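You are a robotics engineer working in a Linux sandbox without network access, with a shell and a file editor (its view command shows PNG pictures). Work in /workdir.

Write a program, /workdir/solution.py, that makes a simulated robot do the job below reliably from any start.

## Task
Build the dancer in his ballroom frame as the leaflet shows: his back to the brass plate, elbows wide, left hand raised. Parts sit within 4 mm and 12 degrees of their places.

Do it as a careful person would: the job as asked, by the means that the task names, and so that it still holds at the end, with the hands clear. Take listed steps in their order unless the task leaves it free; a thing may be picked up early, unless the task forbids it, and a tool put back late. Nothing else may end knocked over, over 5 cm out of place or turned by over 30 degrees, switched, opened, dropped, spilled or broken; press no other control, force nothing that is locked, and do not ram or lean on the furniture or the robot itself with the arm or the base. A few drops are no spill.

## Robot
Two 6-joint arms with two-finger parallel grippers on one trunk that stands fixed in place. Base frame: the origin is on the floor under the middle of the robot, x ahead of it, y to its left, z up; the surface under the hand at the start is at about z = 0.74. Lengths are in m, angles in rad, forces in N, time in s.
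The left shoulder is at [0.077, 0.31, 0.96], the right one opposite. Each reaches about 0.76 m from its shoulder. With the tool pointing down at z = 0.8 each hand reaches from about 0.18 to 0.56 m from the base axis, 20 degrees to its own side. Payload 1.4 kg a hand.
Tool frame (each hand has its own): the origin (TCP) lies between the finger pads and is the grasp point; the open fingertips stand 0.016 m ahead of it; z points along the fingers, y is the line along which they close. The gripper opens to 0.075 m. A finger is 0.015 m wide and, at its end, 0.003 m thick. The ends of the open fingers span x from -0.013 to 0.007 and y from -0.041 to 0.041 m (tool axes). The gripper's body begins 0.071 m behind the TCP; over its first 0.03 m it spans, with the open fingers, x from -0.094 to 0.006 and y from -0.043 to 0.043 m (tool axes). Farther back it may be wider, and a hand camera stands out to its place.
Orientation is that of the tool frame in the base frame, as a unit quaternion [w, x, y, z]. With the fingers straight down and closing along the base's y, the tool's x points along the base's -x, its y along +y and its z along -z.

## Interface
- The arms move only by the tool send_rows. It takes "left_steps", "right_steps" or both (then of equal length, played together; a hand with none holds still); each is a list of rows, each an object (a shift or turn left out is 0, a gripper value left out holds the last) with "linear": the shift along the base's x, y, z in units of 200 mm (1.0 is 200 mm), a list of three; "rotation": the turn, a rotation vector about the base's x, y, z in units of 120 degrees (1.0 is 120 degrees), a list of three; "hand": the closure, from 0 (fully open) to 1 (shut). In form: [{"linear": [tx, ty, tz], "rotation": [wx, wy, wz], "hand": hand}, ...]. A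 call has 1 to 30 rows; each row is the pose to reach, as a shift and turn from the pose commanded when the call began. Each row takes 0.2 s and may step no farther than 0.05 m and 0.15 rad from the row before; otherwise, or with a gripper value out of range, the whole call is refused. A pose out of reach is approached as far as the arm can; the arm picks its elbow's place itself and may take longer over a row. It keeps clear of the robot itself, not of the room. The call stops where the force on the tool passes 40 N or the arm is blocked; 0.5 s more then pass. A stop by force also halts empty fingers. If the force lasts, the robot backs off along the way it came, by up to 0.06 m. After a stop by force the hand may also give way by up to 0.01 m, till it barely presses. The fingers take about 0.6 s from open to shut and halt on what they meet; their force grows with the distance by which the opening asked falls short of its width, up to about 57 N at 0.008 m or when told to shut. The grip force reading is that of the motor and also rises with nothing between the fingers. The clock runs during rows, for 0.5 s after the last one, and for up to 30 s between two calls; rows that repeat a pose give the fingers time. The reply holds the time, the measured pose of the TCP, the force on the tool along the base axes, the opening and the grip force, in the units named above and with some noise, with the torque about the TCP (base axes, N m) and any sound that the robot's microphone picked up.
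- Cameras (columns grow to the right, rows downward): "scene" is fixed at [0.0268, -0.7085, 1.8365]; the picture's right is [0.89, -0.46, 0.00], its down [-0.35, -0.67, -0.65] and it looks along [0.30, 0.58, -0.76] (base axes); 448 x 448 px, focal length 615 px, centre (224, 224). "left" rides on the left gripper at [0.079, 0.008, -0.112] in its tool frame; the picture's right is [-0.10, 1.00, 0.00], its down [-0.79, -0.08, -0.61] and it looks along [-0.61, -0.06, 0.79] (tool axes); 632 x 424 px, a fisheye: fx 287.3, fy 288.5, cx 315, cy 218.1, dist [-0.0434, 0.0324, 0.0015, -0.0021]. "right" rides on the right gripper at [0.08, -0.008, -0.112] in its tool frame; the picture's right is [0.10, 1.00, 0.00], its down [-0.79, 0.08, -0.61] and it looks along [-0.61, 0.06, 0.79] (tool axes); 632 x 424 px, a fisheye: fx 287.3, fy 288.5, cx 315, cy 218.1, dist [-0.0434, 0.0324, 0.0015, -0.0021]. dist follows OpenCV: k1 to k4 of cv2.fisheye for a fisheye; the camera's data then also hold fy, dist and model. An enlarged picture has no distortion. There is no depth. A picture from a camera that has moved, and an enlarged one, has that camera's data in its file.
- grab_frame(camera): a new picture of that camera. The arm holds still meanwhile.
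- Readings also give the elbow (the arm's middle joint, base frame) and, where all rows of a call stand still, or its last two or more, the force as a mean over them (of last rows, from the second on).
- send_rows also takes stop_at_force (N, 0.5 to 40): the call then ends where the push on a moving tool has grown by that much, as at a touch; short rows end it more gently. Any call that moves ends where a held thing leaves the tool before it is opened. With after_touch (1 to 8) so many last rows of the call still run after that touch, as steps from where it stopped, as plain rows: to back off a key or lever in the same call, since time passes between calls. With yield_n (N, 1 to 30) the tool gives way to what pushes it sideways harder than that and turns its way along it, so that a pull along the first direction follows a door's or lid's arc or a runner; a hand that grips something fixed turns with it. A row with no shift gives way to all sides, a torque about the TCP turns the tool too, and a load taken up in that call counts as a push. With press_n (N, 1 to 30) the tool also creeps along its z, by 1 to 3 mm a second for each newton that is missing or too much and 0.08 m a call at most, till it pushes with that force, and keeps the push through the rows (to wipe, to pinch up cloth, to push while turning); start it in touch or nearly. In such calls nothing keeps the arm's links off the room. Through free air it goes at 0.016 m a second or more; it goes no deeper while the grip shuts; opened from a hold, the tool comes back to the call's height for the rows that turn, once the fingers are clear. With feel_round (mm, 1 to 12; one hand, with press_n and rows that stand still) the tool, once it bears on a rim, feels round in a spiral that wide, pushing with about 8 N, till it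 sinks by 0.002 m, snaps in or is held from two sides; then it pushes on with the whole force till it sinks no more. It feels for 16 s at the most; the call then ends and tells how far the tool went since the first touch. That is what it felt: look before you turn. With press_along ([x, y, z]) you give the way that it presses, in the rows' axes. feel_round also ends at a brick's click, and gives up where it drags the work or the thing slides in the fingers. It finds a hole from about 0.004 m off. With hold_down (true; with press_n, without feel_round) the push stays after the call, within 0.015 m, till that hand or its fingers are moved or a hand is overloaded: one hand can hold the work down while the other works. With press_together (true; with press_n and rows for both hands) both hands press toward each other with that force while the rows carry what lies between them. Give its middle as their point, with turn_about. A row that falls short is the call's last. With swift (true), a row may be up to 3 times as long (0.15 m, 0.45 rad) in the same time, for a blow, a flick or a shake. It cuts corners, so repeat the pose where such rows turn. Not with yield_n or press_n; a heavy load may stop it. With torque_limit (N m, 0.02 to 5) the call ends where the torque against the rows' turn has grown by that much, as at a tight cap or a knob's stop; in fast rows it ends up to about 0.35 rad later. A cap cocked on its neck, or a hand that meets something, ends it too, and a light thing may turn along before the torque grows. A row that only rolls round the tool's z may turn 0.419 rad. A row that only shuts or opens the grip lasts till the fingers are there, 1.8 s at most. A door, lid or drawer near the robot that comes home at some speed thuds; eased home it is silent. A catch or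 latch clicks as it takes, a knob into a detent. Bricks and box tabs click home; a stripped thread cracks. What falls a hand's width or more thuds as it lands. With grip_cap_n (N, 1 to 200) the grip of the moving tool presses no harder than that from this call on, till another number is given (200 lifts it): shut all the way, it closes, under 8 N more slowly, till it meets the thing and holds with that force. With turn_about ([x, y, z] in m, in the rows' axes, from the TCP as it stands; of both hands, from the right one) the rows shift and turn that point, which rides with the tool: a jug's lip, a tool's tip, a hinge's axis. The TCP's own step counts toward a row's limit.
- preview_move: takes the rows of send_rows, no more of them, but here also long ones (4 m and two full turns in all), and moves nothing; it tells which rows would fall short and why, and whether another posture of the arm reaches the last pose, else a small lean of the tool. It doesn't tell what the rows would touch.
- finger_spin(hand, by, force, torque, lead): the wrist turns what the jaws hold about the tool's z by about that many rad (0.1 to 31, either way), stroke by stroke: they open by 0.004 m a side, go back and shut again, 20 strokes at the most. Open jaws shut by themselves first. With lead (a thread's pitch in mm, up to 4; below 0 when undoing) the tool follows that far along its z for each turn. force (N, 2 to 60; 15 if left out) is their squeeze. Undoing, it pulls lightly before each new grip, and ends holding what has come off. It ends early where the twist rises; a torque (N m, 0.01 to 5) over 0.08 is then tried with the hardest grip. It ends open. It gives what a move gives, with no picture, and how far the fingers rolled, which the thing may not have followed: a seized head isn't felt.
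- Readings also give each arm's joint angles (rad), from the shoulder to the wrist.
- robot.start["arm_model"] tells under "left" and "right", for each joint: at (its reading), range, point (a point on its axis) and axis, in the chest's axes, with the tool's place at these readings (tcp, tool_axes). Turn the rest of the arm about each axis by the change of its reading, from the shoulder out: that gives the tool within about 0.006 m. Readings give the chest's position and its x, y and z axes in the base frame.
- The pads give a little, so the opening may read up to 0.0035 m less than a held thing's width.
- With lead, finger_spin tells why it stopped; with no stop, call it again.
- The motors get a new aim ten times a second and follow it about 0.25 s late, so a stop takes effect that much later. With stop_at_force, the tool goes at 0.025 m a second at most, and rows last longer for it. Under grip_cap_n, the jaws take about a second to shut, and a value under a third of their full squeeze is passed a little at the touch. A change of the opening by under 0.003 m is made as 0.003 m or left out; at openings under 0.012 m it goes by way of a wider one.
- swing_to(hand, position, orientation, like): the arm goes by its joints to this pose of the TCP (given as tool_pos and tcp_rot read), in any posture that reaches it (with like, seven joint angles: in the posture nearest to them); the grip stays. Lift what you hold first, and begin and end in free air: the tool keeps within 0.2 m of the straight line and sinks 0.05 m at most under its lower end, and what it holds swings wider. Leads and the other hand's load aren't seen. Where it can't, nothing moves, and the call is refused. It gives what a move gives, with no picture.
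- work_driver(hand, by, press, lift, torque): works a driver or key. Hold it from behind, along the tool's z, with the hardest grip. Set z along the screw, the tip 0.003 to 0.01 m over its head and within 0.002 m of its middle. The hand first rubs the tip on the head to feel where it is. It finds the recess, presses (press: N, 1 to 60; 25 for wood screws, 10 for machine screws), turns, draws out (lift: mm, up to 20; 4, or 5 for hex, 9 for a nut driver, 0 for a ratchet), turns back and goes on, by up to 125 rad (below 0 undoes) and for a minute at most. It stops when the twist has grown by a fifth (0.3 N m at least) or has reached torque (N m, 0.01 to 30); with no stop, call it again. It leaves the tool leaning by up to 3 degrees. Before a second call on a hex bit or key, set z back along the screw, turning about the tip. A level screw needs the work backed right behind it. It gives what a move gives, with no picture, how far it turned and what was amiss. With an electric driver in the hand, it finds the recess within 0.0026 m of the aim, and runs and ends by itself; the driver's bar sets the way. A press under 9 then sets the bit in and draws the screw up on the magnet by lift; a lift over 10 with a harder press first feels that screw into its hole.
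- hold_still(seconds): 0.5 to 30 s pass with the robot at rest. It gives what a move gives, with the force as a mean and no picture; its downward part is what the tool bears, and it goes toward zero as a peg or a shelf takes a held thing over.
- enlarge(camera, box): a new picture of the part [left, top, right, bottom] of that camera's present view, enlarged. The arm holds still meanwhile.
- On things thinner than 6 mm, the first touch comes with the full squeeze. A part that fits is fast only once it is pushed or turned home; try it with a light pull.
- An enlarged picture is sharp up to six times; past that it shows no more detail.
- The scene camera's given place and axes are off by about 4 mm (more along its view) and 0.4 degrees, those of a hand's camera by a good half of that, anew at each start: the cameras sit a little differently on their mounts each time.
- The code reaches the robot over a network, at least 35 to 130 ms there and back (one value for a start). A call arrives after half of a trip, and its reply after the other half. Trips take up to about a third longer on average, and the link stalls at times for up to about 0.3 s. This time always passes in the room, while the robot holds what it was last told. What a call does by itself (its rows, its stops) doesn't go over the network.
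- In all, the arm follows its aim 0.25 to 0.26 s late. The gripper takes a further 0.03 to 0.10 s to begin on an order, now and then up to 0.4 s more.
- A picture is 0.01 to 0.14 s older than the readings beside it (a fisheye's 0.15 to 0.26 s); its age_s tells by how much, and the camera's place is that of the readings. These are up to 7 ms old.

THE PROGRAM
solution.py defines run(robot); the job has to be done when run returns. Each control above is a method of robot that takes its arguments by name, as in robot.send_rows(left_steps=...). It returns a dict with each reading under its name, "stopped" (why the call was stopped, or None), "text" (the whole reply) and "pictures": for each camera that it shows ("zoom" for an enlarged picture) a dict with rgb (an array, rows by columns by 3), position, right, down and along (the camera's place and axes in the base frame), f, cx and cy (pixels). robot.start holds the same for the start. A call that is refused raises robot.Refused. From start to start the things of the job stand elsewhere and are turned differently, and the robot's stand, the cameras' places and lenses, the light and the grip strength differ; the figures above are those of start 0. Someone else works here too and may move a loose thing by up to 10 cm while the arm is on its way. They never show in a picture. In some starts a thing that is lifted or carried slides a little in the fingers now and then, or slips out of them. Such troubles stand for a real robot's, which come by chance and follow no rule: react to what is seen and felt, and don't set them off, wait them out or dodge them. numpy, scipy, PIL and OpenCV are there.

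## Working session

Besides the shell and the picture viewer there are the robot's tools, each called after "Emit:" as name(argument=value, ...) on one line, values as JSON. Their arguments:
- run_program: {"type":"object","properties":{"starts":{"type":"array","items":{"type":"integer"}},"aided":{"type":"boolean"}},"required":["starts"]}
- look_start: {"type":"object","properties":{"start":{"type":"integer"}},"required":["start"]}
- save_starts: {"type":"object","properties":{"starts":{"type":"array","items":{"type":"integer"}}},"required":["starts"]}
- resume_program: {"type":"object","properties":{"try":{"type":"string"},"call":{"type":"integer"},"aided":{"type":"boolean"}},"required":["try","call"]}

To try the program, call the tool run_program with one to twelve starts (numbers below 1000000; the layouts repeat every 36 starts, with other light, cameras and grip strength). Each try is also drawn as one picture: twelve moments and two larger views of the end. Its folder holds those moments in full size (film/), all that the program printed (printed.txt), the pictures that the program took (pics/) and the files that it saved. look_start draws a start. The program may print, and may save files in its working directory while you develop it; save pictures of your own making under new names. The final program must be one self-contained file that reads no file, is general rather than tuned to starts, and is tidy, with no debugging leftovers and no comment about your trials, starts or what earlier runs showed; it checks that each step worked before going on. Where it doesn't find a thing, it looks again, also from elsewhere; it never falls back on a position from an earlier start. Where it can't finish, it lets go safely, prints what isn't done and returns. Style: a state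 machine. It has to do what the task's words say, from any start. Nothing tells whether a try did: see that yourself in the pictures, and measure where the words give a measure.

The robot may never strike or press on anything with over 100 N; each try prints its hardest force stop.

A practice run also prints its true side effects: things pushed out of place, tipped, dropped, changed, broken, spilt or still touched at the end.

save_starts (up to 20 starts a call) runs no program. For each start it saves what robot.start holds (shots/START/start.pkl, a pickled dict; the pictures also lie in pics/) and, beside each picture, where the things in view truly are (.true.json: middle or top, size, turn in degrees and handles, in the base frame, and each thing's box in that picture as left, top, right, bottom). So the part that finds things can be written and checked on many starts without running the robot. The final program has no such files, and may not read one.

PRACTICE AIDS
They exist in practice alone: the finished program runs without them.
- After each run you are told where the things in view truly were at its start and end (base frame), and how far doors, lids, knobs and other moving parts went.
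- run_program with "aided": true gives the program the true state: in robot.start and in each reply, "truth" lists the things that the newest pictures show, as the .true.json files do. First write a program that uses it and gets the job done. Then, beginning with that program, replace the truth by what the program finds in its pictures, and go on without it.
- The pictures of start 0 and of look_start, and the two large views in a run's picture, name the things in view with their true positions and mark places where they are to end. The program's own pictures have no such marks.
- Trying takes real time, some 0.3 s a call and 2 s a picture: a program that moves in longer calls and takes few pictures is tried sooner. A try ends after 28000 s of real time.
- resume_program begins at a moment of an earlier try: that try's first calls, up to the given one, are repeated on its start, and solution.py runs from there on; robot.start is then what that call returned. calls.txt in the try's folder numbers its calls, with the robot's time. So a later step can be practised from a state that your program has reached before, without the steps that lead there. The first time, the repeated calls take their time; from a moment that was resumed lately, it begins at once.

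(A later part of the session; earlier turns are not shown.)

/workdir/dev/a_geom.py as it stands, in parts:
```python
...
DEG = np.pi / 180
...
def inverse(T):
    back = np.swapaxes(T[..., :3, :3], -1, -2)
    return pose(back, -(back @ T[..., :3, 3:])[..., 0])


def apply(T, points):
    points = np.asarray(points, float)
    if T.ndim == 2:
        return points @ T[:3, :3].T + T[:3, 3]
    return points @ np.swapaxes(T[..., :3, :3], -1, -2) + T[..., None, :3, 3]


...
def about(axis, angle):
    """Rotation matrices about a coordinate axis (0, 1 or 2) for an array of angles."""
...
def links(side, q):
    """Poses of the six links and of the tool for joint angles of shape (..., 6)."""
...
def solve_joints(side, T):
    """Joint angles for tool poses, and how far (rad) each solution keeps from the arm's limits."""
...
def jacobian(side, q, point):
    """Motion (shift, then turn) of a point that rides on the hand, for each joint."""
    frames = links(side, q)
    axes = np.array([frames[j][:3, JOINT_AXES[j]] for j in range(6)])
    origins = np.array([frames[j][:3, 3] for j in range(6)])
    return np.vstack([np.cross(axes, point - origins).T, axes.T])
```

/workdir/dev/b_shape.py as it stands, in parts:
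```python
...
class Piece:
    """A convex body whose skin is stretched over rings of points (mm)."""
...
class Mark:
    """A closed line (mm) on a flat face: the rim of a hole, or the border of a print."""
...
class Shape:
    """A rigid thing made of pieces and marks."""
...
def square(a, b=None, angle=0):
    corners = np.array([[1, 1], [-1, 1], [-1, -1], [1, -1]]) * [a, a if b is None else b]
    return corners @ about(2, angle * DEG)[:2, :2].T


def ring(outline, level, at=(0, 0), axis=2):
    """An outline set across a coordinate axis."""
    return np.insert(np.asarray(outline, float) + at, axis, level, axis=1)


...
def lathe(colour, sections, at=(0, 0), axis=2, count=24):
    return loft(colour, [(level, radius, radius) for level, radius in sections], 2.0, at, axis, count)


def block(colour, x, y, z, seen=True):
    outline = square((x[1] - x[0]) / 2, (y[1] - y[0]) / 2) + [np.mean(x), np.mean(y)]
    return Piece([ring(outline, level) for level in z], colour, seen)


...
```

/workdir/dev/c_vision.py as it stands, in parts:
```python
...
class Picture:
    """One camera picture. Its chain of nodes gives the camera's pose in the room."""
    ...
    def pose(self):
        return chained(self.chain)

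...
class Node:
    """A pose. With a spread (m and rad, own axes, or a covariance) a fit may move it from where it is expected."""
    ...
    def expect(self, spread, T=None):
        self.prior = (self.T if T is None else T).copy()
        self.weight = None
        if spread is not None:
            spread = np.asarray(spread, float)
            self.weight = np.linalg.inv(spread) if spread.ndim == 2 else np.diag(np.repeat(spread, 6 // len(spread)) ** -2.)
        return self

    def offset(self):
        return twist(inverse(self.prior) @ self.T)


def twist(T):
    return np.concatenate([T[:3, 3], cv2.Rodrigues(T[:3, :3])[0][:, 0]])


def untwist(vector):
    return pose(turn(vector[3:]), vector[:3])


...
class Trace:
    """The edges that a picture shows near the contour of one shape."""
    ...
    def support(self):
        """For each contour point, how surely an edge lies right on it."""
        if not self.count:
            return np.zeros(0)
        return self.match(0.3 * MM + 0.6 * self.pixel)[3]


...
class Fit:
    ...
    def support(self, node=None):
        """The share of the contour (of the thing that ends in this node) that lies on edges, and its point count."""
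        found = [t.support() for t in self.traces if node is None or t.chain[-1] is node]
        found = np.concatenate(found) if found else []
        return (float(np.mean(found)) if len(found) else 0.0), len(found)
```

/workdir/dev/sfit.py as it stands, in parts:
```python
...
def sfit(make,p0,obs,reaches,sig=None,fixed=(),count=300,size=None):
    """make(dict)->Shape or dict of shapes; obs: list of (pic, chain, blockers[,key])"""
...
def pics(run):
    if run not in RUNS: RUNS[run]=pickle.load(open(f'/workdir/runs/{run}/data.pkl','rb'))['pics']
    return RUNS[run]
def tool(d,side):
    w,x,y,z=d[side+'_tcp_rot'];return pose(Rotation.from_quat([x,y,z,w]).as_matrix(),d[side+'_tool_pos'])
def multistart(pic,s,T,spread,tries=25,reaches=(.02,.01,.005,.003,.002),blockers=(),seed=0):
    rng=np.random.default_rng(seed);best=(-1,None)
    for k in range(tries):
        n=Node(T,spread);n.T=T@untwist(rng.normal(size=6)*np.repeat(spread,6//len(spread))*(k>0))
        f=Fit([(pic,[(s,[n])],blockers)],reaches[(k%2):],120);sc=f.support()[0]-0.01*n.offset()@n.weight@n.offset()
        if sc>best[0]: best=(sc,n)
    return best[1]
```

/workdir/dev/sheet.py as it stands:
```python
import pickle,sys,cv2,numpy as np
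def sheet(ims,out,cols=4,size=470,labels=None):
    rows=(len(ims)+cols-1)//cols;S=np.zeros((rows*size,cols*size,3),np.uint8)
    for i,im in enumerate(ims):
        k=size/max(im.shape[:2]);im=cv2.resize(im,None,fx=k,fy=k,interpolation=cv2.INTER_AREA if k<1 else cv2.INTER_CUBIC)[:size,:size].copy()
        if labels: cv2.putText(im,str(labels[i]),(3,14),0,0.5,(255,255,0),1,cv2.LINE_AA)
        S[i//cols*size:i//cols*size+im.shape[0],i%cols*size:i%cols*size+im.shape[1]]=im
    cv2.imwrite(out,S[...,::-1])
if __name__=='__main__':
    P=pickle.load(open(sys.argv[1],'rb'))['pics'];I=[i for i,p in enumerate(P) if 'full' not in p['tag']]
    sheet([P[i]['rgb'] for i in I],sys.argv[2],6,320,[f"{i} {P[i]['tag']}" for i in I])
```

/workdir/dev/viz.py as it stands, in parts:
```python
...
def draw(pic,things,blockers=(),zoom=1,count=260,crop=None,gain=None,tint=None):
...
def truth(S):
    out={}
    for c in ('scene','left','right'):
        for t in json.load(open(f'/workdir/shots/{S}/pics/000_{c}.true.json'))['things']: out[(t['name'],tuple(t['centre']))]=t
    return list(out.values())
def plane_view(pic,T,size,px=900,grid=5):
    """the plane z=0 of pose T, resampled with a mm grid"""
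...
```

View /tmp/a.png

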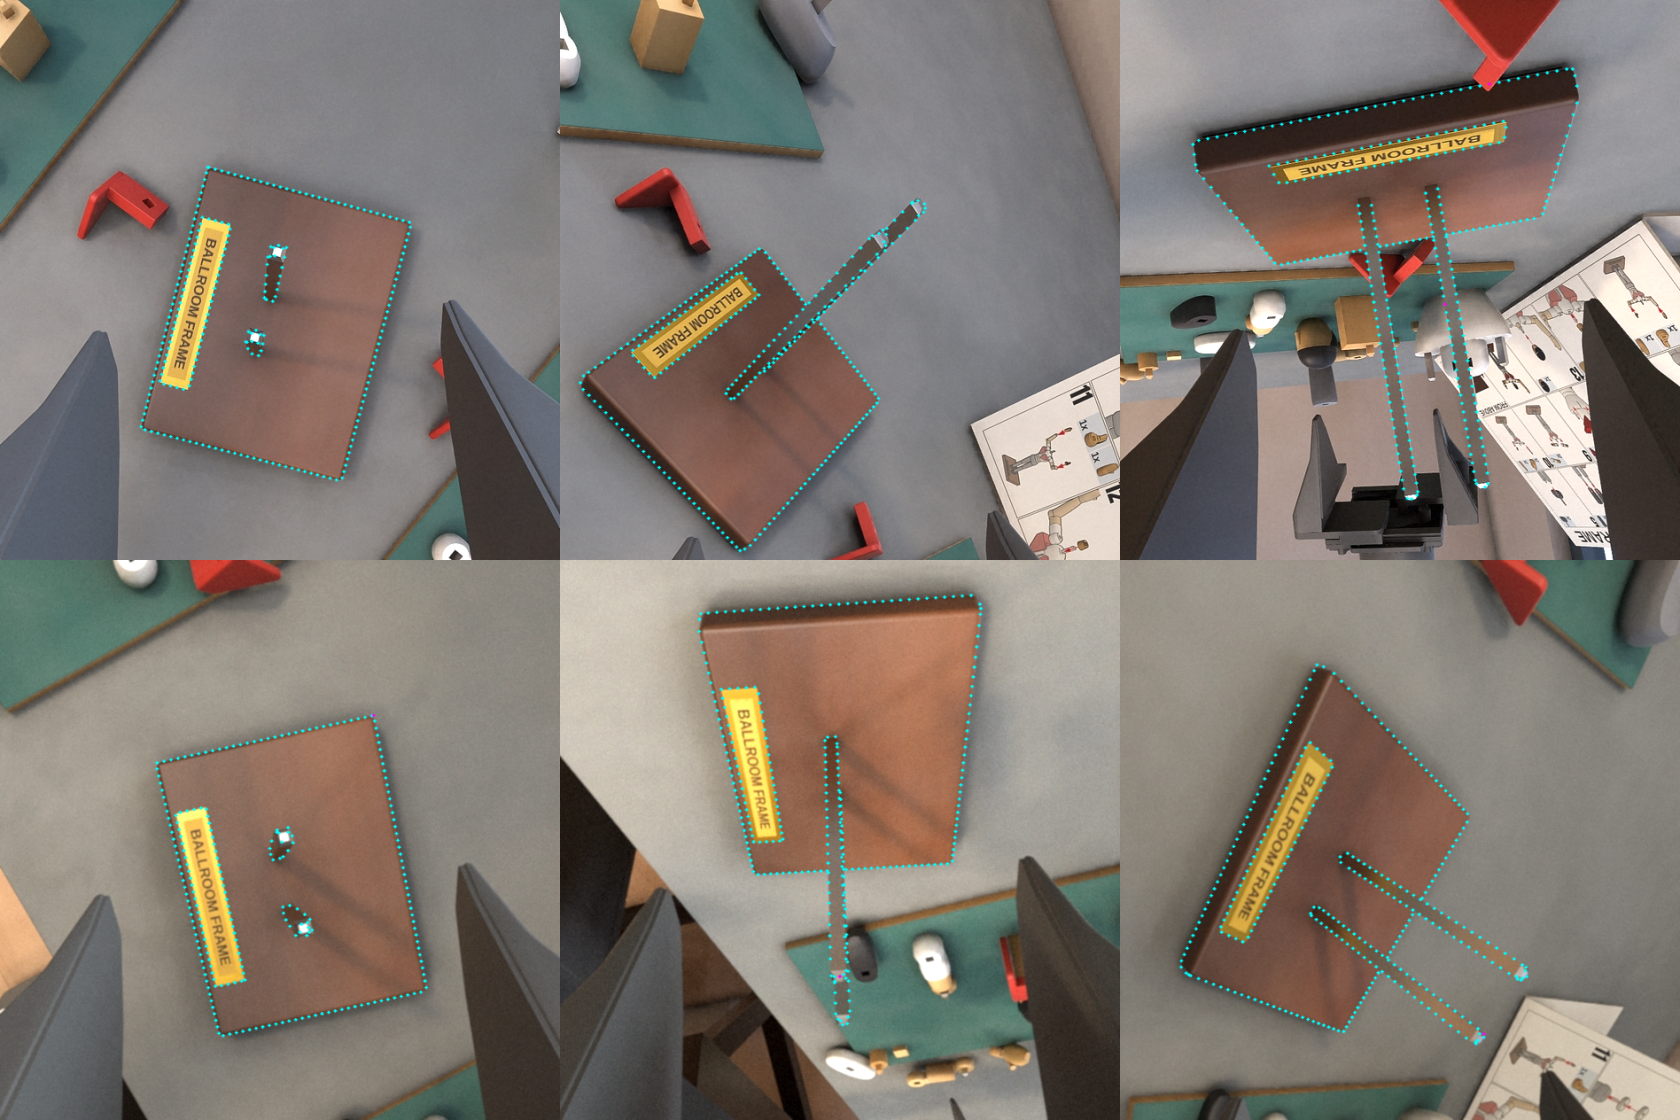

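```bash
cd /workdir/dev; cat > t1.py <<'EOF'
from sfit import *
def load(n):
    d=json.load(open(f'../runs/003_start0/pics/{n}.json'));d['rgb']=cv2.imread(f'../runs/003_start0/pics/{n}.png')[...,::-1];return Picture(d)
a=plane_view(load('006_zoom'),pose(position=[.42,.45,.748]),(340,260),900,10)
b=plane_view(load('007_zoom'),pose(position=[.42,-.08,.748]),(340,260),900,10)
P=pics('005_start11');ims=[]
for i,p in enumerate(P):
    if 'full' in p['tag']: print(i,p['tag'],p['cam'],end='; ')
cv2.imwrite('/tmp/a.png',np.hstack([a,b])[...,::-1])
EOF
time python3 t1.py
```

```text
1 figure plinth|180|86|full left; 3 chest block|180|75|full right; 5 figure plinth|204|45|full left; 8 figure plinth|114|12|full left; 11 toy shoe|180|86|full left; 13 right scapula|166|30|full right; 19 pelvis block|180|75|full left; 21 level forearm|203|30|full right; 27 left scapula|180|86|full left; 29 level hand|263|30|full right; 33 upper arm|180|86|full left; 37 raised forearm|180|86|full left; 41 raised forearm|213|30|full left; 45 raised hand|222|30|full left; 49 neck ring|148|30|full left; 
real	0m0.729s
user	0m0.733s
sys	0m0.155s
```

View /tmp/a.png

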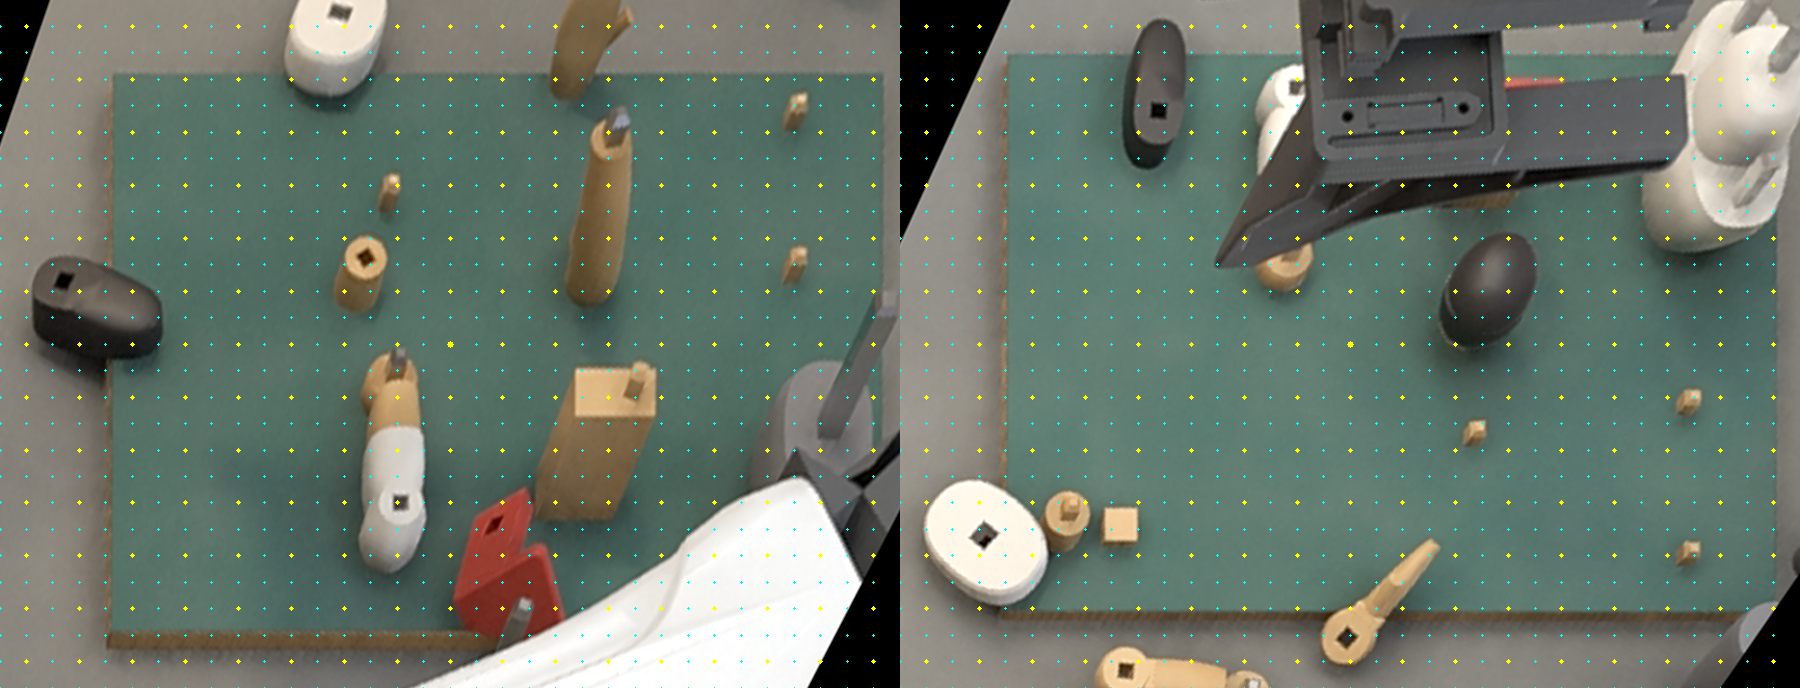

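```bash
cd /workdir/dev; cat > t1.py <<'EOF'
from sfit import *
mat=Shape(block(GREEN,(-145,145),(-105,105),(7.5,8)),block(WOOD,(-145,145),(-105,105),(0,7.5),False))
out=[]
for h,y0 in(('left',.44),('right',-.085)):
    ims=[]
    for S in range(18):
        d=pickle.load(open(f'../shots/{S}/start.pkl','rb'));pic=Picture(d['pictures'][h])
        ua=[t for t in truth(S) if t['name'] in('upper arm','right scapula') and abs(t['yaw'])>=88 and abs(t['yaw'])<=91 and t['tilt']==0 and t['centre'][1]<.1]
        if not ua: continue
        c=np.array(ua[0]['centre'][:2])-([.388,-.027] if 'arm' in ua[0]['name'] else [.457,-.018])
        n=multistart(pic,mat,pose(position=[.43+c[0],y0+c[1],.74]),[.012,.012,.01,.03,.03,.04],12,(.03,.02,.01,.005,.003))
        im=plane_view(pic,n.T@pose(position=[0,0,.008]),(320,240),900,500).astype(float);ims.append(im)
    out.append(np.median(ims,0).astype(np.uint8))
im=np.hstack(out)
for o in(450,1350):
  for x in range(-140,150,20):
    for y in range(-100,110,20): cv2.circle(im,(int(o+x*900/320),int(337.5-y*900/320)),1 if x or y else 3,(255,255,0),-1)
cv2.imwrite('/tmp/a.png',im[...,::-1])
EOF
time python3 t1.py
```

```text
real	0m10.231s
user	0m8.751s
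sys	0m1.473s
```

View /tmp/a.png

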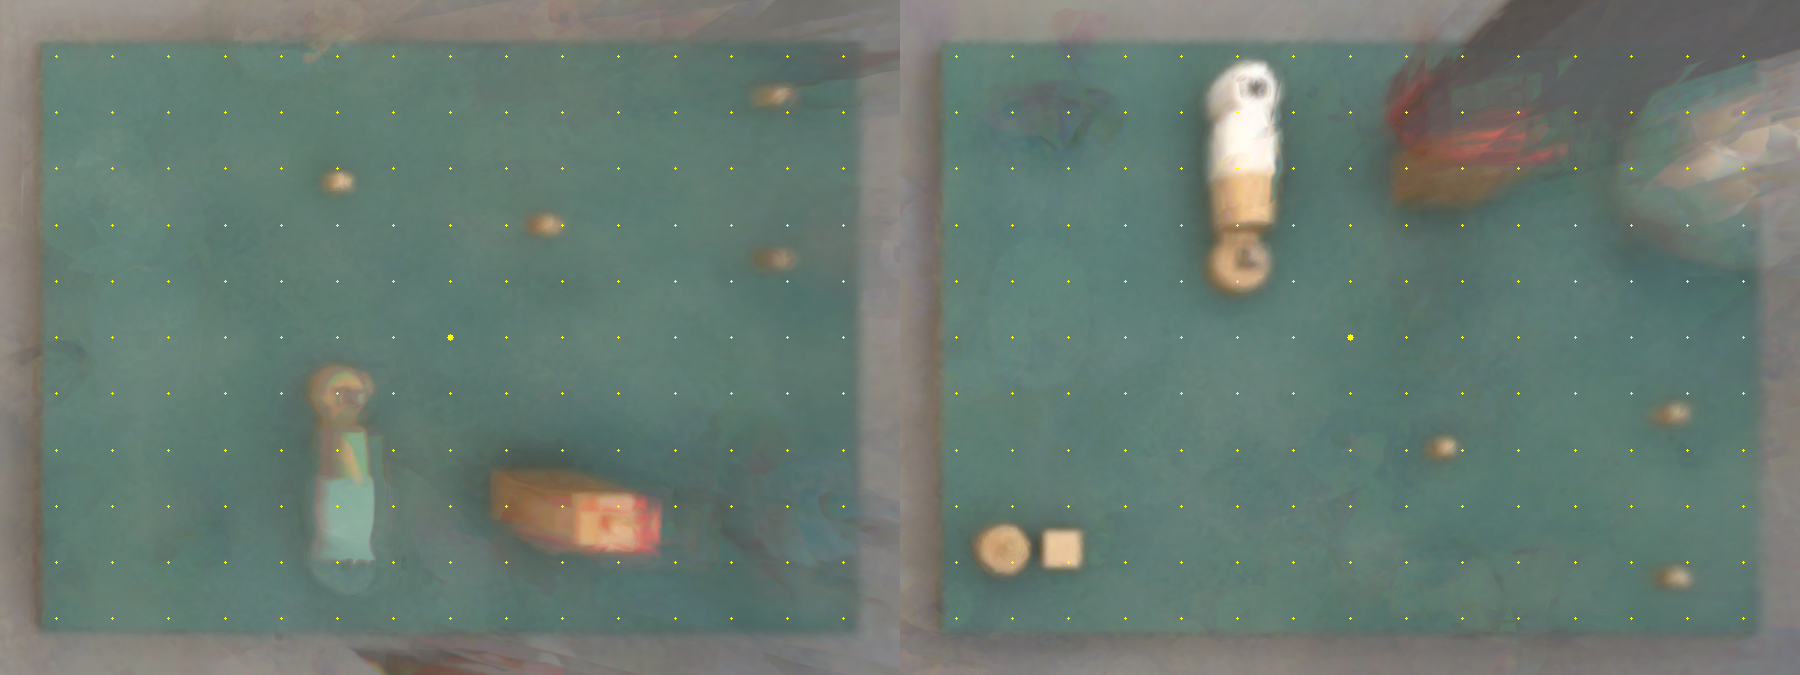

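```bash
cd /workdir/dev; cat > t1.py <<'EOF'
from sfit import *
def mats(p):
    def wp(at,z=8,h=None): return peg(at,z,z+(h or p['ph']),half=p['pw'],colour=WOOD,tip=(p['t0'],p['t1']))
    def base(): return [block(GREEN,(-p['L'],p['L']),(-p['W'],p['W']),(7.6,8)),block(WOOD,(-145,145),(-105,105),(0,7.5),False)]
    def stand(s): return [block(WOOD,(p['bx0'],p['bx1']),sorted((s*p['by0'],s*p['by1'])),(8,p['bh'])),wp((p['spx'],s*p['spy']),p['bh'],p['sph'])]
    return {'left':Shape(*base(),*stand(-1),*[wp(a) for a in((p['a0'],p['a1']),(p['b0'],p['b1']),(p['c0'],p['c1']),(p['c0'],p['d1']))]),
      'right':Shape(*base(),*stand(1),*[wp(a) for a in((p['b0'],p['e1']),(p['c0'],-p['c1']),(p['c0'],-p['d1']))],lathe(WOOD,[(8,p['r']),(p['rh'],p['r'])],(p['rx'],p['ry'])),wp((p['rx'],p['ry']),p['rh'],p['rph']),block(WOOD,(p['qx']-p['qw'],p['qx']+p['qw']),(p['ry']-p['qw'],p['ry']+p['qw']),(8,p['qh']))),
      'plinth':PL}
PL=Shape(Piece([ring(square(80-i,62.5-i),z) for z,i in((0,1.8),(.6,.5),(1.8,0),(14.2,0),(15.5,.5),(16,1.8))],BROWN),*[peg((x,-7.5),16,164,tip=(1.25,2.8)) for x in(-16.65,16.65)],Mark(ring(square(50.5,8.75),16.8,(0,-49.25)),EZ,PRINT,BRASS))
p=dict(ph=8,pw=2.5,t0=1.2,t1=2.5,L=145,W=105,bx0=15,bx1=45,by0=47,by1=64,bh=44,spx=37,spy=55.5,sph=8,a0=-42,a1=55,b0=30,b1=40,c0=110,c1=86,d1=28,e1=-39,r=8,rh=19,rx=-124,ry=-75,rph=8,qx=-103,qw=6,qh=13)
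M=mats(p);obs=[];info=[]
for run,S,dx in(('005_start11',11,.05),('005_start0',0,0)):
    t=truth(S)[0];P=pics(run)
    N={'plinth':Node(pose(about(2,t['yaw']*DEG),[*t['centre'][:2],.74]),[.0003,.0003,1e-5,1e-5,1e-5,.005]),'left':Node(pose(position=[.43+dx,.44,.74]),[.002,.002,1e-5,1e-5,1e-5,.002]),'right':Node(pose(position=[.43+dx,-.075,.74]),[.01,.01,1e-5,1e-5,1e-5,.002])}
    for i,d in enumerate(P):
        if 'full' not in d['tag']: continue
        h=d['cam'];Tt=tool(d['read'],h);pic=Picture(d);cam=Node(inverse(Tt)@pic.read);best=(-1,)
        rng=np.random.default_rng(0)
        for k in range(16):
            n=Node(Tt,[.01,.05]);n.T=Tt@untwist(rng.normal(size=6)*np.repeat([.006,.04],3)*(k>0));pic.chain=[n,cam]
            f=Fit([(pic,[(M[k],[Node(N[k].T)]) for k in N],[])],[.03,.02,.012,.007,.004,.003],100);sc=f.support()[0]
            if sc>best[0]: best=(sc,n)
        pic.chain=[best[1].expect([.03,.1],Tt),cam];pz=Picture(P[i-1],pic.chain)
        for k in N:
            for q in(pic,pz):
                if Trace(q,M[k],[N[k]],[],.002,300).count>15 and (k==h or k=='plinth' or 'plinth' in d['tag']): obs.append((q,[N[k]],[],k))
        info.append((S,i,h,pic,N,best[0],Tt))
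p=sfit(mats,p,obs,[.004,.003,.002,.002,.0015],count=500)
M=mats(p)
for S,i,h,pic,N,sc,Tt in info:
    o=pic.chain[0].offset();print(S,i,h,round(sc,2),solve_joints(h,Tt)[0],'tool',o*1000,'world',np.r_[Tt[:3,:3]@o[:3],Tt[:3,:3]@o[3:]]*1000)
print([(k,n.T[:3,3]*1000) for x in(info[0],info[-1]) for k,n in x[4].items()])
pickle.dump([(S,i,h,sc,Tt,pic.chain[0].T) for S,i,h,pic,N,sc,Tt in info],open('/tmp/cal.pkl','wb'))
sheet([draw(x[3],[(M[k],[x[4][k]]) for k in M],count=120) for x in info[:12:2]],'/tmp/a.png',3,632)
EOF
time python3 t1.py | grep -v ^support
```

```text
ph=7.13(0.1) pw=2.65(0.0) t0=-0.51(0.0) t1=3.75(0.6) L=144.51(0.0) W=104.56(0.0) bx0=14.36(0.1) bx1=43.27(0.1) by0=46.25(0.0) by1=63.47(0.1) bh=45.92(0.1) spx=34.93(0.1) spy=54.69(0.1) sph=6.88(0.1) a0=-42.22(0.1) a1=54.90(0.1) b0=29.62(0.1) b1=39.90(0.1) c0=109.84(0.1) c1=84.92(0.1) d1=27.92(0.1) e1=-39.77(0.1) r=7.90(0.0) rh=21.34(0.1) rx=-125.19(0.1) ry=-74.79(0.1) rph=6.59(0.2) qx=-103.27(0.1) qw=6.01(0.0) qh=13.68(0.1)
11 1 left 0.59 [-0.64  0.32 -0.06  1.14  0.54  1.71] tool [  3.11   5.28 -12.19  -3.02  51.34  58.75] world [  0.36  -5.59  12.45  60.14 -18.06 -46.4 ]
11 3 right 0.74 [ 0.26  0.94 -0.76  1.11  0.3   1.73] tool [ -9.96  -3.56   7.51  71.23 -24.88  24.17] world [ -0.34  -6.93 -10.96 -32.3   72.21  -4.54]
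11 5 left 0.57 [-1.09  0.63 -0.06  1.23  0.91  0.42] tool [ -3.04   4.79 -12.3  -51.61  18.39  51.  ] world [ -3.76  -9.66   8.73  54.58 -23.04 -45.75]
11 8 left 0.73 [ 0.39  0.26  0.47  0.73 -0.83  1.46] tool [ 5.26  0.67 -2.23 -2.17 35.42 76.91] world [ -1.66   4.95  -2.4   59.39 -35.76 -48.67]
11 11 left 0.5 [-0.15  0.36  0.24  1.01  0.21  0.94] tool [  2.08   2.71  -6.97 -40.73  21.81  60.9 ] world [  1.56   1.55   7.45  37.12 -12.85 -65.58]
11 13 right 0.72 [ 1.02  0.53  0.15  0.43 -0.72  1.61] tool [ -9.9  -12.    12.88  45.17 -19.65 -50.94] world [  8.23 -16.36  -8.53 -68.21  19.17  -0.87]
11 19 left 0.46 [-0.02  0.78 -0.28  0.72  0.23  1.8 ] tool [ 1.38  2.92 -8.76  2.75 44.37 63.86] world [  0.08  -1.34   9.24  62.64   6.2  -45.74]
11 21 right 0.66 [ 0.34  0.13  0.82 -0.19 -0.04 -0.3 ] tool [ 7.7  -0.33  8.71 -0.84 76.45  0.61] world [  2.16  -2.36 -11.19 -36.05  64.89 -18.3 ]
11 27 left 0.66 [ 0.22  0.85 -0.47  1.3  -0.19 -0.93] tool [  4.02   1.03  -1.45  -9.36 -35.27  76.26] world [ -2.47  -2.87   2.23  31.51 -21.32 -75.5 ]
11 29 right 0.58 [-0.28  0.26  0.56  0.98  0.78 -1.58] tool [ -5.46   1.31   2.3  -45.75  22.9   45.26] world [ 0.72  5.51  2.43 -4.19 68.    4.97]
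11 33 left 0.59 [ 0.03  0.85 -0.56  1.39  0.14  0.6 ] tool [  1.33   2.6   -5.79 -38.46   8.15  64.39] world [  0.94   2.08   6.07  29.39  -4.74 -69.32]
11 37 left 0.6 [ 0.27  0.9  -0.46  1.09  0.35  1.36] tool [ -1.52   2.09  -9.06 -16.11  35.99  68.18] world [  3.06  -3.39   8.25  35.49  26.03 -65.32]
11 41 left 0.77 [ 0.49  0.32  0.59 -0.12  0.08 -0.02] tool [  3.99   2.52  -7.04 -18.02  -7.15  56.09] world [ -7.89  -2.16   2.22  47.5   23.26 -26.9 ]
11 45 left 0.76 [ 0.25  0.4   0.44 -0.02  0.37 -0.32] tool [  2.53   2.33  -9.06 -18.18 -18.25  55.3 ] world [ -7.66  -3.98   4.4   50.9   22.52 -24.97]
11 49 left 0.72 [ 0.69  0.65 -0.07  0.71 -0.78  0.87] tool [  4.37  -1.4   -2.22 -20.78  29.54  73.94] world [ -4.96   0.16  -1.17  69.75  -6.41 -43.19]
0 1 left 0.55 [-0.78  0.3  -0.05  1.43  0.53  1.13] tool [ 3.24 -1.02  5.01 31.15  7.94 23.82] world [ 1.46  5.17 -2.79 23.1  32.44 -3.87]
0 3 right 0.63 [ 0.56  0.77 -0.35  1.28  0.29  1.13] tool [ -0.13  -2.51   2.14   3.34 -20.04 -67.9 ] world [ -1.85  -1.79  -2.07   3.67 -26.5   65.64]
0 5 left 0.62 [-0.01  0.32 -0.1   1.39 -0.26  1.8 ] tool [  1.5   -0.88   0.22  20.54 -26.85   3.67] world [ -0.53   1.55  -0.62 -21.7   24.43  -9.4 ]
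0 8 left 0.63 [-1.02 -0.36  0.64  0.93  0.56  0.17] tool [10.3  -0.19  3.81  5.38 29.97 37.31] world [ -1.7    9.14  -5.84  41.6   19.52 -14.39]
0 11 left 0.46 [-0.11  0.85 -0.5   1.18  0.25  1.33] tool [-0.51 -1.01  3.19 31.59 -4.94 19.98] world [ -0.69   0.15  -3.31  -7.85  34.65 -12.61]
0 13 right 0.5 [ 0.19  0.86 -0.44  0.94  0.68 -1.26] tool [ -2.97  -2.43   0.09  16.87  10.55 -76.85] world [  2.53   2.18   1.88 -14.2  -61.99  47.52]
0 19 right 0.4 [ 0.29  0.59 -0.02  1.41  0.43 -1.47] tool [ -1.64  -4.4    0.92  19.95   9.65 -71.05] world [  3.43   2.56  -2.13  25.07 -41.19  56.69]
0 23 right 0.68 [ 0.93  0.53  0.18  0.36 -0.7   0.46] tool [  3.55  -2.83   0.33  14.65  -9.55 -78.76] world [ -1.68  -3.84  -1.76 -65.99  -6.15  46.  ]
0 27 right 0.65 [ 0.37  0.66 -0.21  1.28 -0.06 -0.07] tool [  0.38  -0.91   0.56  15.74 -15.49 -60.68] world [ -0.02  -1.04  -0.44   0.73 -13.63  63.11]
0 31 right 0.71 [ 0.81  0.65 -0.01  1.14 -0.82  1.34] tool [  2.53  -2.39   0.2    4.1  -12.75 -59.81] world [ -3.03  -1.47  -0.91 -35.36  27.1   42.09]
0 35 right 0.67 [ 0.72  0.57  0.06  0.57 -0.42  0.36] tool [  3.68  -0.66  -0.01  14.25  -8.69 -76.24] world [ -2.92  -1.7   -1.6  -49.75  -5.42  59.89]
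0 39 right 0.71 [ 0.36  0.51  0.25  0.02 -0.27  0.25] tool [  3.07  -0.35  -3.03   5.54  -6.57 -76.68] world [ -4.31  -0.29  -0.17 -59.88  -5.26  48.37]
0 43 right 0.59 [-0.13  0.93 -0.55  1.27  0.8  -1.8 ] tool [ -2.09  -2.94   1.93   2.02   8.87 -72.29] world [  2.84   2.92   0.41 -11.84 -53.54  47.98]
[('plinth', array([477.01, 168.99, 740.05])), ('left', array([479.58, 440.88, 739.97])), ('right', array([479.24, -80.01, 739.98])), ('plinth', array([383.99, 174.99, 740.04])), ('left', array([430.37, 440.62, 739.99])), ('right', array([429.54, -81.02, 739.97]))]
real	0m33.050s
user	0m37.347s
sys	0m0.468s
```

```bash
cd /workdir/dev; cat > t2.py <<'EOF'
from viz import *
D=pickle.load(open('/tmp/cal.pkl','rb'))
def grav(h,q):
    L=links(h,q);m=[(1,[0,0,.13],1.4),(2,[.12,0,.05],1.0),(3,[.06,0,.02],.45),(4,[.03,0,0],.4),(5,[.07,0,0],.6)]
    tau=np.zeros(6)
    for k,c,w in m:
        J=jacobian(h,q,apply(L[k],c));tau[:k+1]+=-9.8*w*J[2,:k+1]
    return tau
for key in((11,'left'),(0,'right'),(0,'left'),(11,'right')):
  for model in('b','bt','bc','bct'):
    A=[];y=[]
    for S,i,h,sc,Tt,Tm in D:
        if (S,h)!=key: continue
        q=solve_joints(h,Tt)[0];J=jacobian(h,q,Tt[:3,3]);R=Tt[:3,:3];o=twist(inverse(Tt)@Tm);R6=np.kron(np.eye(2),R)
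        cols=[J*.02]
        if 'c' in model: cols.append((J*grav(h,q))[:,1:]*[.002,.002,.01,.01,.01])
        if 't' in model: cols.append(R6*[.002,.002,.002,.005,.005,.005])
        W=np.repeat([1/.001,1/.004],3);A.append(np.hstack(cols)*W[:,None]);y.append(R6@o*W)
    A=np.vstack(A);y=np.concatenate(y);x=np.linalg.solve(A.T@A+np.eye(A.shape[1]),A.T@y);r=(y-A@x).reshape(-1,6)
    print(key,model,len(r),'rms mm',r[:,:3].std().round(2),'mrad',(r[:,3:].std()*4).round(1),x[:6]*20,x[6:])
    if model=='bct' and len(r)>6: print(r*np.repeat([1,4],3))
EOF
python3 t2.py
```

```text
(11, 'left') b 11 rms mm 2.62 mrad 6.4 [-18.1  -20.53  18.72  -7.56  41.63  50.22] []
(11, 'left') bt 11 rms mm 1.28 mrad 5.5 [-17.59  -7.73  18.28 -22.68  40.04  47.66] [ 1.09 -0.19 -3.11  0.78  0.82  0.62]
(11, 'left') bc 11 rms mm 2.3 mrad 6.9 [-18.06 -29.49  12.87  -9.45  41.67  50.26] [ 0.45  0.42  1.27  0.46 -0.  ]
(11, 'left') bct 11 rms mm 1.18 mrad 4.9 [-17.55 -15.75  13.5  -24.72  39.69  47.71] [ 0.44  0.5   0.44 -1.22 -0.    1.14 -0.24 -3.17  0.88  0.83  0.62]
[[ 0.42 -1.55  1.7   7.37  1.5   4.19]
 [-0.5  -3.9  -1.04 13.21 -4.69  7.19]
 [ 0.78 -0.07 -0.89  1.   -5.98  2.  ]
 [-0.9  -0.44 -0.35 -2.07 -7.55  2.3 ]
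 [ 0.02  1.42  0.39  2.9   1.9   2.5 ]
 [-0.77 -1.52  0.5  -0.15 -4.24 -5.13]
 [-1.57  0.92  0.   -4.45 -5.8   1.57]
 [-0.68 -2.24 -0.81 -6.72  3.03 -3.64]
 [-0.82  1.7  -1.33 -6.88 -3.91  0.85]
 [-0.4   0.97  0.31 -2.54 -2.51  2.08]
 [-1.36 -1.49  0.85  7.8  -2.7   3.63]]
(0, 'right') b 9 rms mm 1.45 mrad 5.7 [  7.05  -8.1   17.33 -16.19 -10.66 -65.18] []
(0, 'right') bt 9 rms mm 1.26 mrad 5.3 [  7.18  -6.63  18.59 -18.2   -7.34 -61.49] [-0.16 -0.14 -0.48  1.86 -0.29 -0.75]
(0, 'right') bc 9 rms mm 1.15 mrad 5.3 [  7.95  17.33  10.19 -16.44 -11.95 -62.73] [-1.26  0.56  0.9  -0.28  0.  ]
(0, 'right') bct 9 rms mm 1.02 mrad 4.3 [  7.59  14.31   8.21 -12.83  -8.61 -59.59] [-1.1   0.56  0.97  1.09  0.   -0.15 -0.07  0.19  1.69 -1.   -0.74]
[[  0.91  -0.38  -0.68   0.7   -2.99  -6.12]
 [  1.1    0.16   1.28  -5.8   -6.35  -0.31]
 [  1.21   1.21   1.78  -2.45  -3.42  -2.93]
 [  0.89  -1.07  -1.91 -10.26  -2.29   2.52]
 [ -1.12   0.14   0.9    2.42  -2.44  -9.82]
 [ -0.8   -0.8   -1.17  -1.85  -0.43  -5.22]
 [ -0.88   0.42  -1.62  -6.04  -0.4    3.82]
 [ -0.52   1.26   1.34  -0.78  -4.99   9.  ]
 [  0.21   0.6   -0.09  -0.84   5.84   1.06]]
(0, 'left') b 4 rms mm 2.42 mrad 5.2 [ 10.51   6.81   1.69  17.25 -10.89  25.06] []
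(0, 'left') bt 4 rms mm 1.75 mrad 4.5 [  6.22   1.1   16.35  13.65 -13.33  18.81] [ 0.61  2.25 -0.66 -0.82  0.16 -0.01]
(0, 'left') bc 4 rms mm 2.01 mrad 4.3 [ 10.04  14.61  -7.5   15.28 -12.82  23.16] [-0.41  0.76  1.5  -1.74  0.  ]
(0, 'left') bct 4 rms mm 1.68 mrad 3.7 [  6.33   9.68   6.33  11.35 -11.98  18.31] [-0.44  0.85  0.49 -1.2   0.    0.47  1.87 -0.67 -0.22 -0.33  0.02]
(11, 'right') b 4 rms mm 4.17 mrad 6.4 [ -9.73  41.4  -51.16  77.83 -13.24  -6.75] []
(11, 'right') bt 4 rms mm 2.85 mrad 5.7 [ -7.26  27.62 -41.55  79.98 -14.82  -5.01] [-1.91  0.13  2.79  0.07  0.84 -0.08]
(11, 'right') bc 4 rms mm 3.76 mrad 7.8 [ -8.22  43.07 -45.8   74.68 -15.81  -5.07] [-0.02 -0.62  0.49 -2.75 -0.  ]
(11, 'right') bct 4 rms mm 2.22 mrad 6.5 [ -4.65  38.94 -43.13  71.43 -17.3   -1.41] [-0.54  0.13  1.29 -1.06 -0.   -2.47  0.15  2.63  0.18  0.59 -0.03]
```

```bash
cd /workdir/dev
cat > mod.py <<'EOF'
from sfit import *
D=pickle.load(open('/tmp/cal.pkl','rb'))
def cols(h,Tt):
    q=solve_joints(h,Tt)[0];R6=np.kron(np.eye(2),Tt[:3,:3])
    return R6.T@np.hstack([jacobian(h,q,Tt[:3,3])*[.02,.02,.02,.05,.05,.05],R6*[.004,.004,.004,.004,.004,.004]])
CAL={}
for key in{(d[0],d[2]) for d in D}:
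    W=np.repeat([1/.001,1/.004],3);L=[d for d in D if(d[0],d[2])==key]
    A=np.vstack([cols(d[2],d[4])*W[:,None] for d in L]);y=np.concatenate([twist(inverse(d[4])@d[5])*W for d in L])
    CAL[key]=np.linalg.solve(A.T@A+np.eye(12),A.T@y)
def cpic(S,i,spread=(.002,.007)):
    d=pics(f'005_start{S}')[i];h=d['cam'];Tt=tool(d['read'],h);pic=Picture(d)
    if (S,h) not in CAL: spread=(.006,.04)
    pic.chain=[Node(Tt@untwist(cols(h,Tt)@CAL.get((S,h),np.zeros(12))),spread),Node(inverse(Tt)@pic.read)];return pic
def tpose(S,name,k=0):
    t=[t for t in truth(S) if t['name']==name][k];return pose(about(2,t['yaw']*DEG),t['centre'])
TOP=np.eye(4);FRONT=pose([[1,0,0],[0,0,-1],[0,1,0]]);SIDE=pose([[0,0,1],[1,0,0],[0,1,0]])
EOF
cat > t1.py <<'EOF'
from mod import *
V=[(11,10,'toy shoe',0,TOP,60),(11,14,'toy shoe',0,SIDE,60),(0,10,'pelvis block',0,TOP,70),(0,16,'pelvis block',0,FRONT,90),(0,14,'pelvis block',0,SIDE,90),(0,9,'chest block',0,TOP,100),(0,15,'chest block',0,FRONT,110),(0,12,'chest block',0,SIDE,110),(11,6,'chest block',0,SIDE,110)]
sheet([plane_view(cpic(S,i),tpose(S,n,k)@M,sz,620) for S,i,n,k,M,sz in V],'/tmp/a.png',3,620,[v[:3] for v in V])
V=[(0,20,'right scapula',0,TOP@pose(position=[0,0,.019]),50),(0,22,'right scapula',0,FRONT@pose(position=[0,0,.018]),50),(0,21,'right scapula',0,SIDE,50),(11,32,'upper arm',0,TOP,84),(11,35,'upper arm',0,FRONT,84),(11,17,'level forearm',0,TOP,80),(0,28,'level forearm',0,FRONT,80),(11,25,'level hand',0,TOP,60),(11,28,'level hand',0,FRONT,60)]
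sheet([plane_view(cpic(S,i),tpose(S,n,k)@M,sz,620) for S,i,n,k,M,sz in V],'/tmp/b.png',3,620,[v[:3] for v in V])
EOF
time python3 t1.py
```

```text
real	0m1.742s
user	0m1.670s
sys	0m0.204s
```

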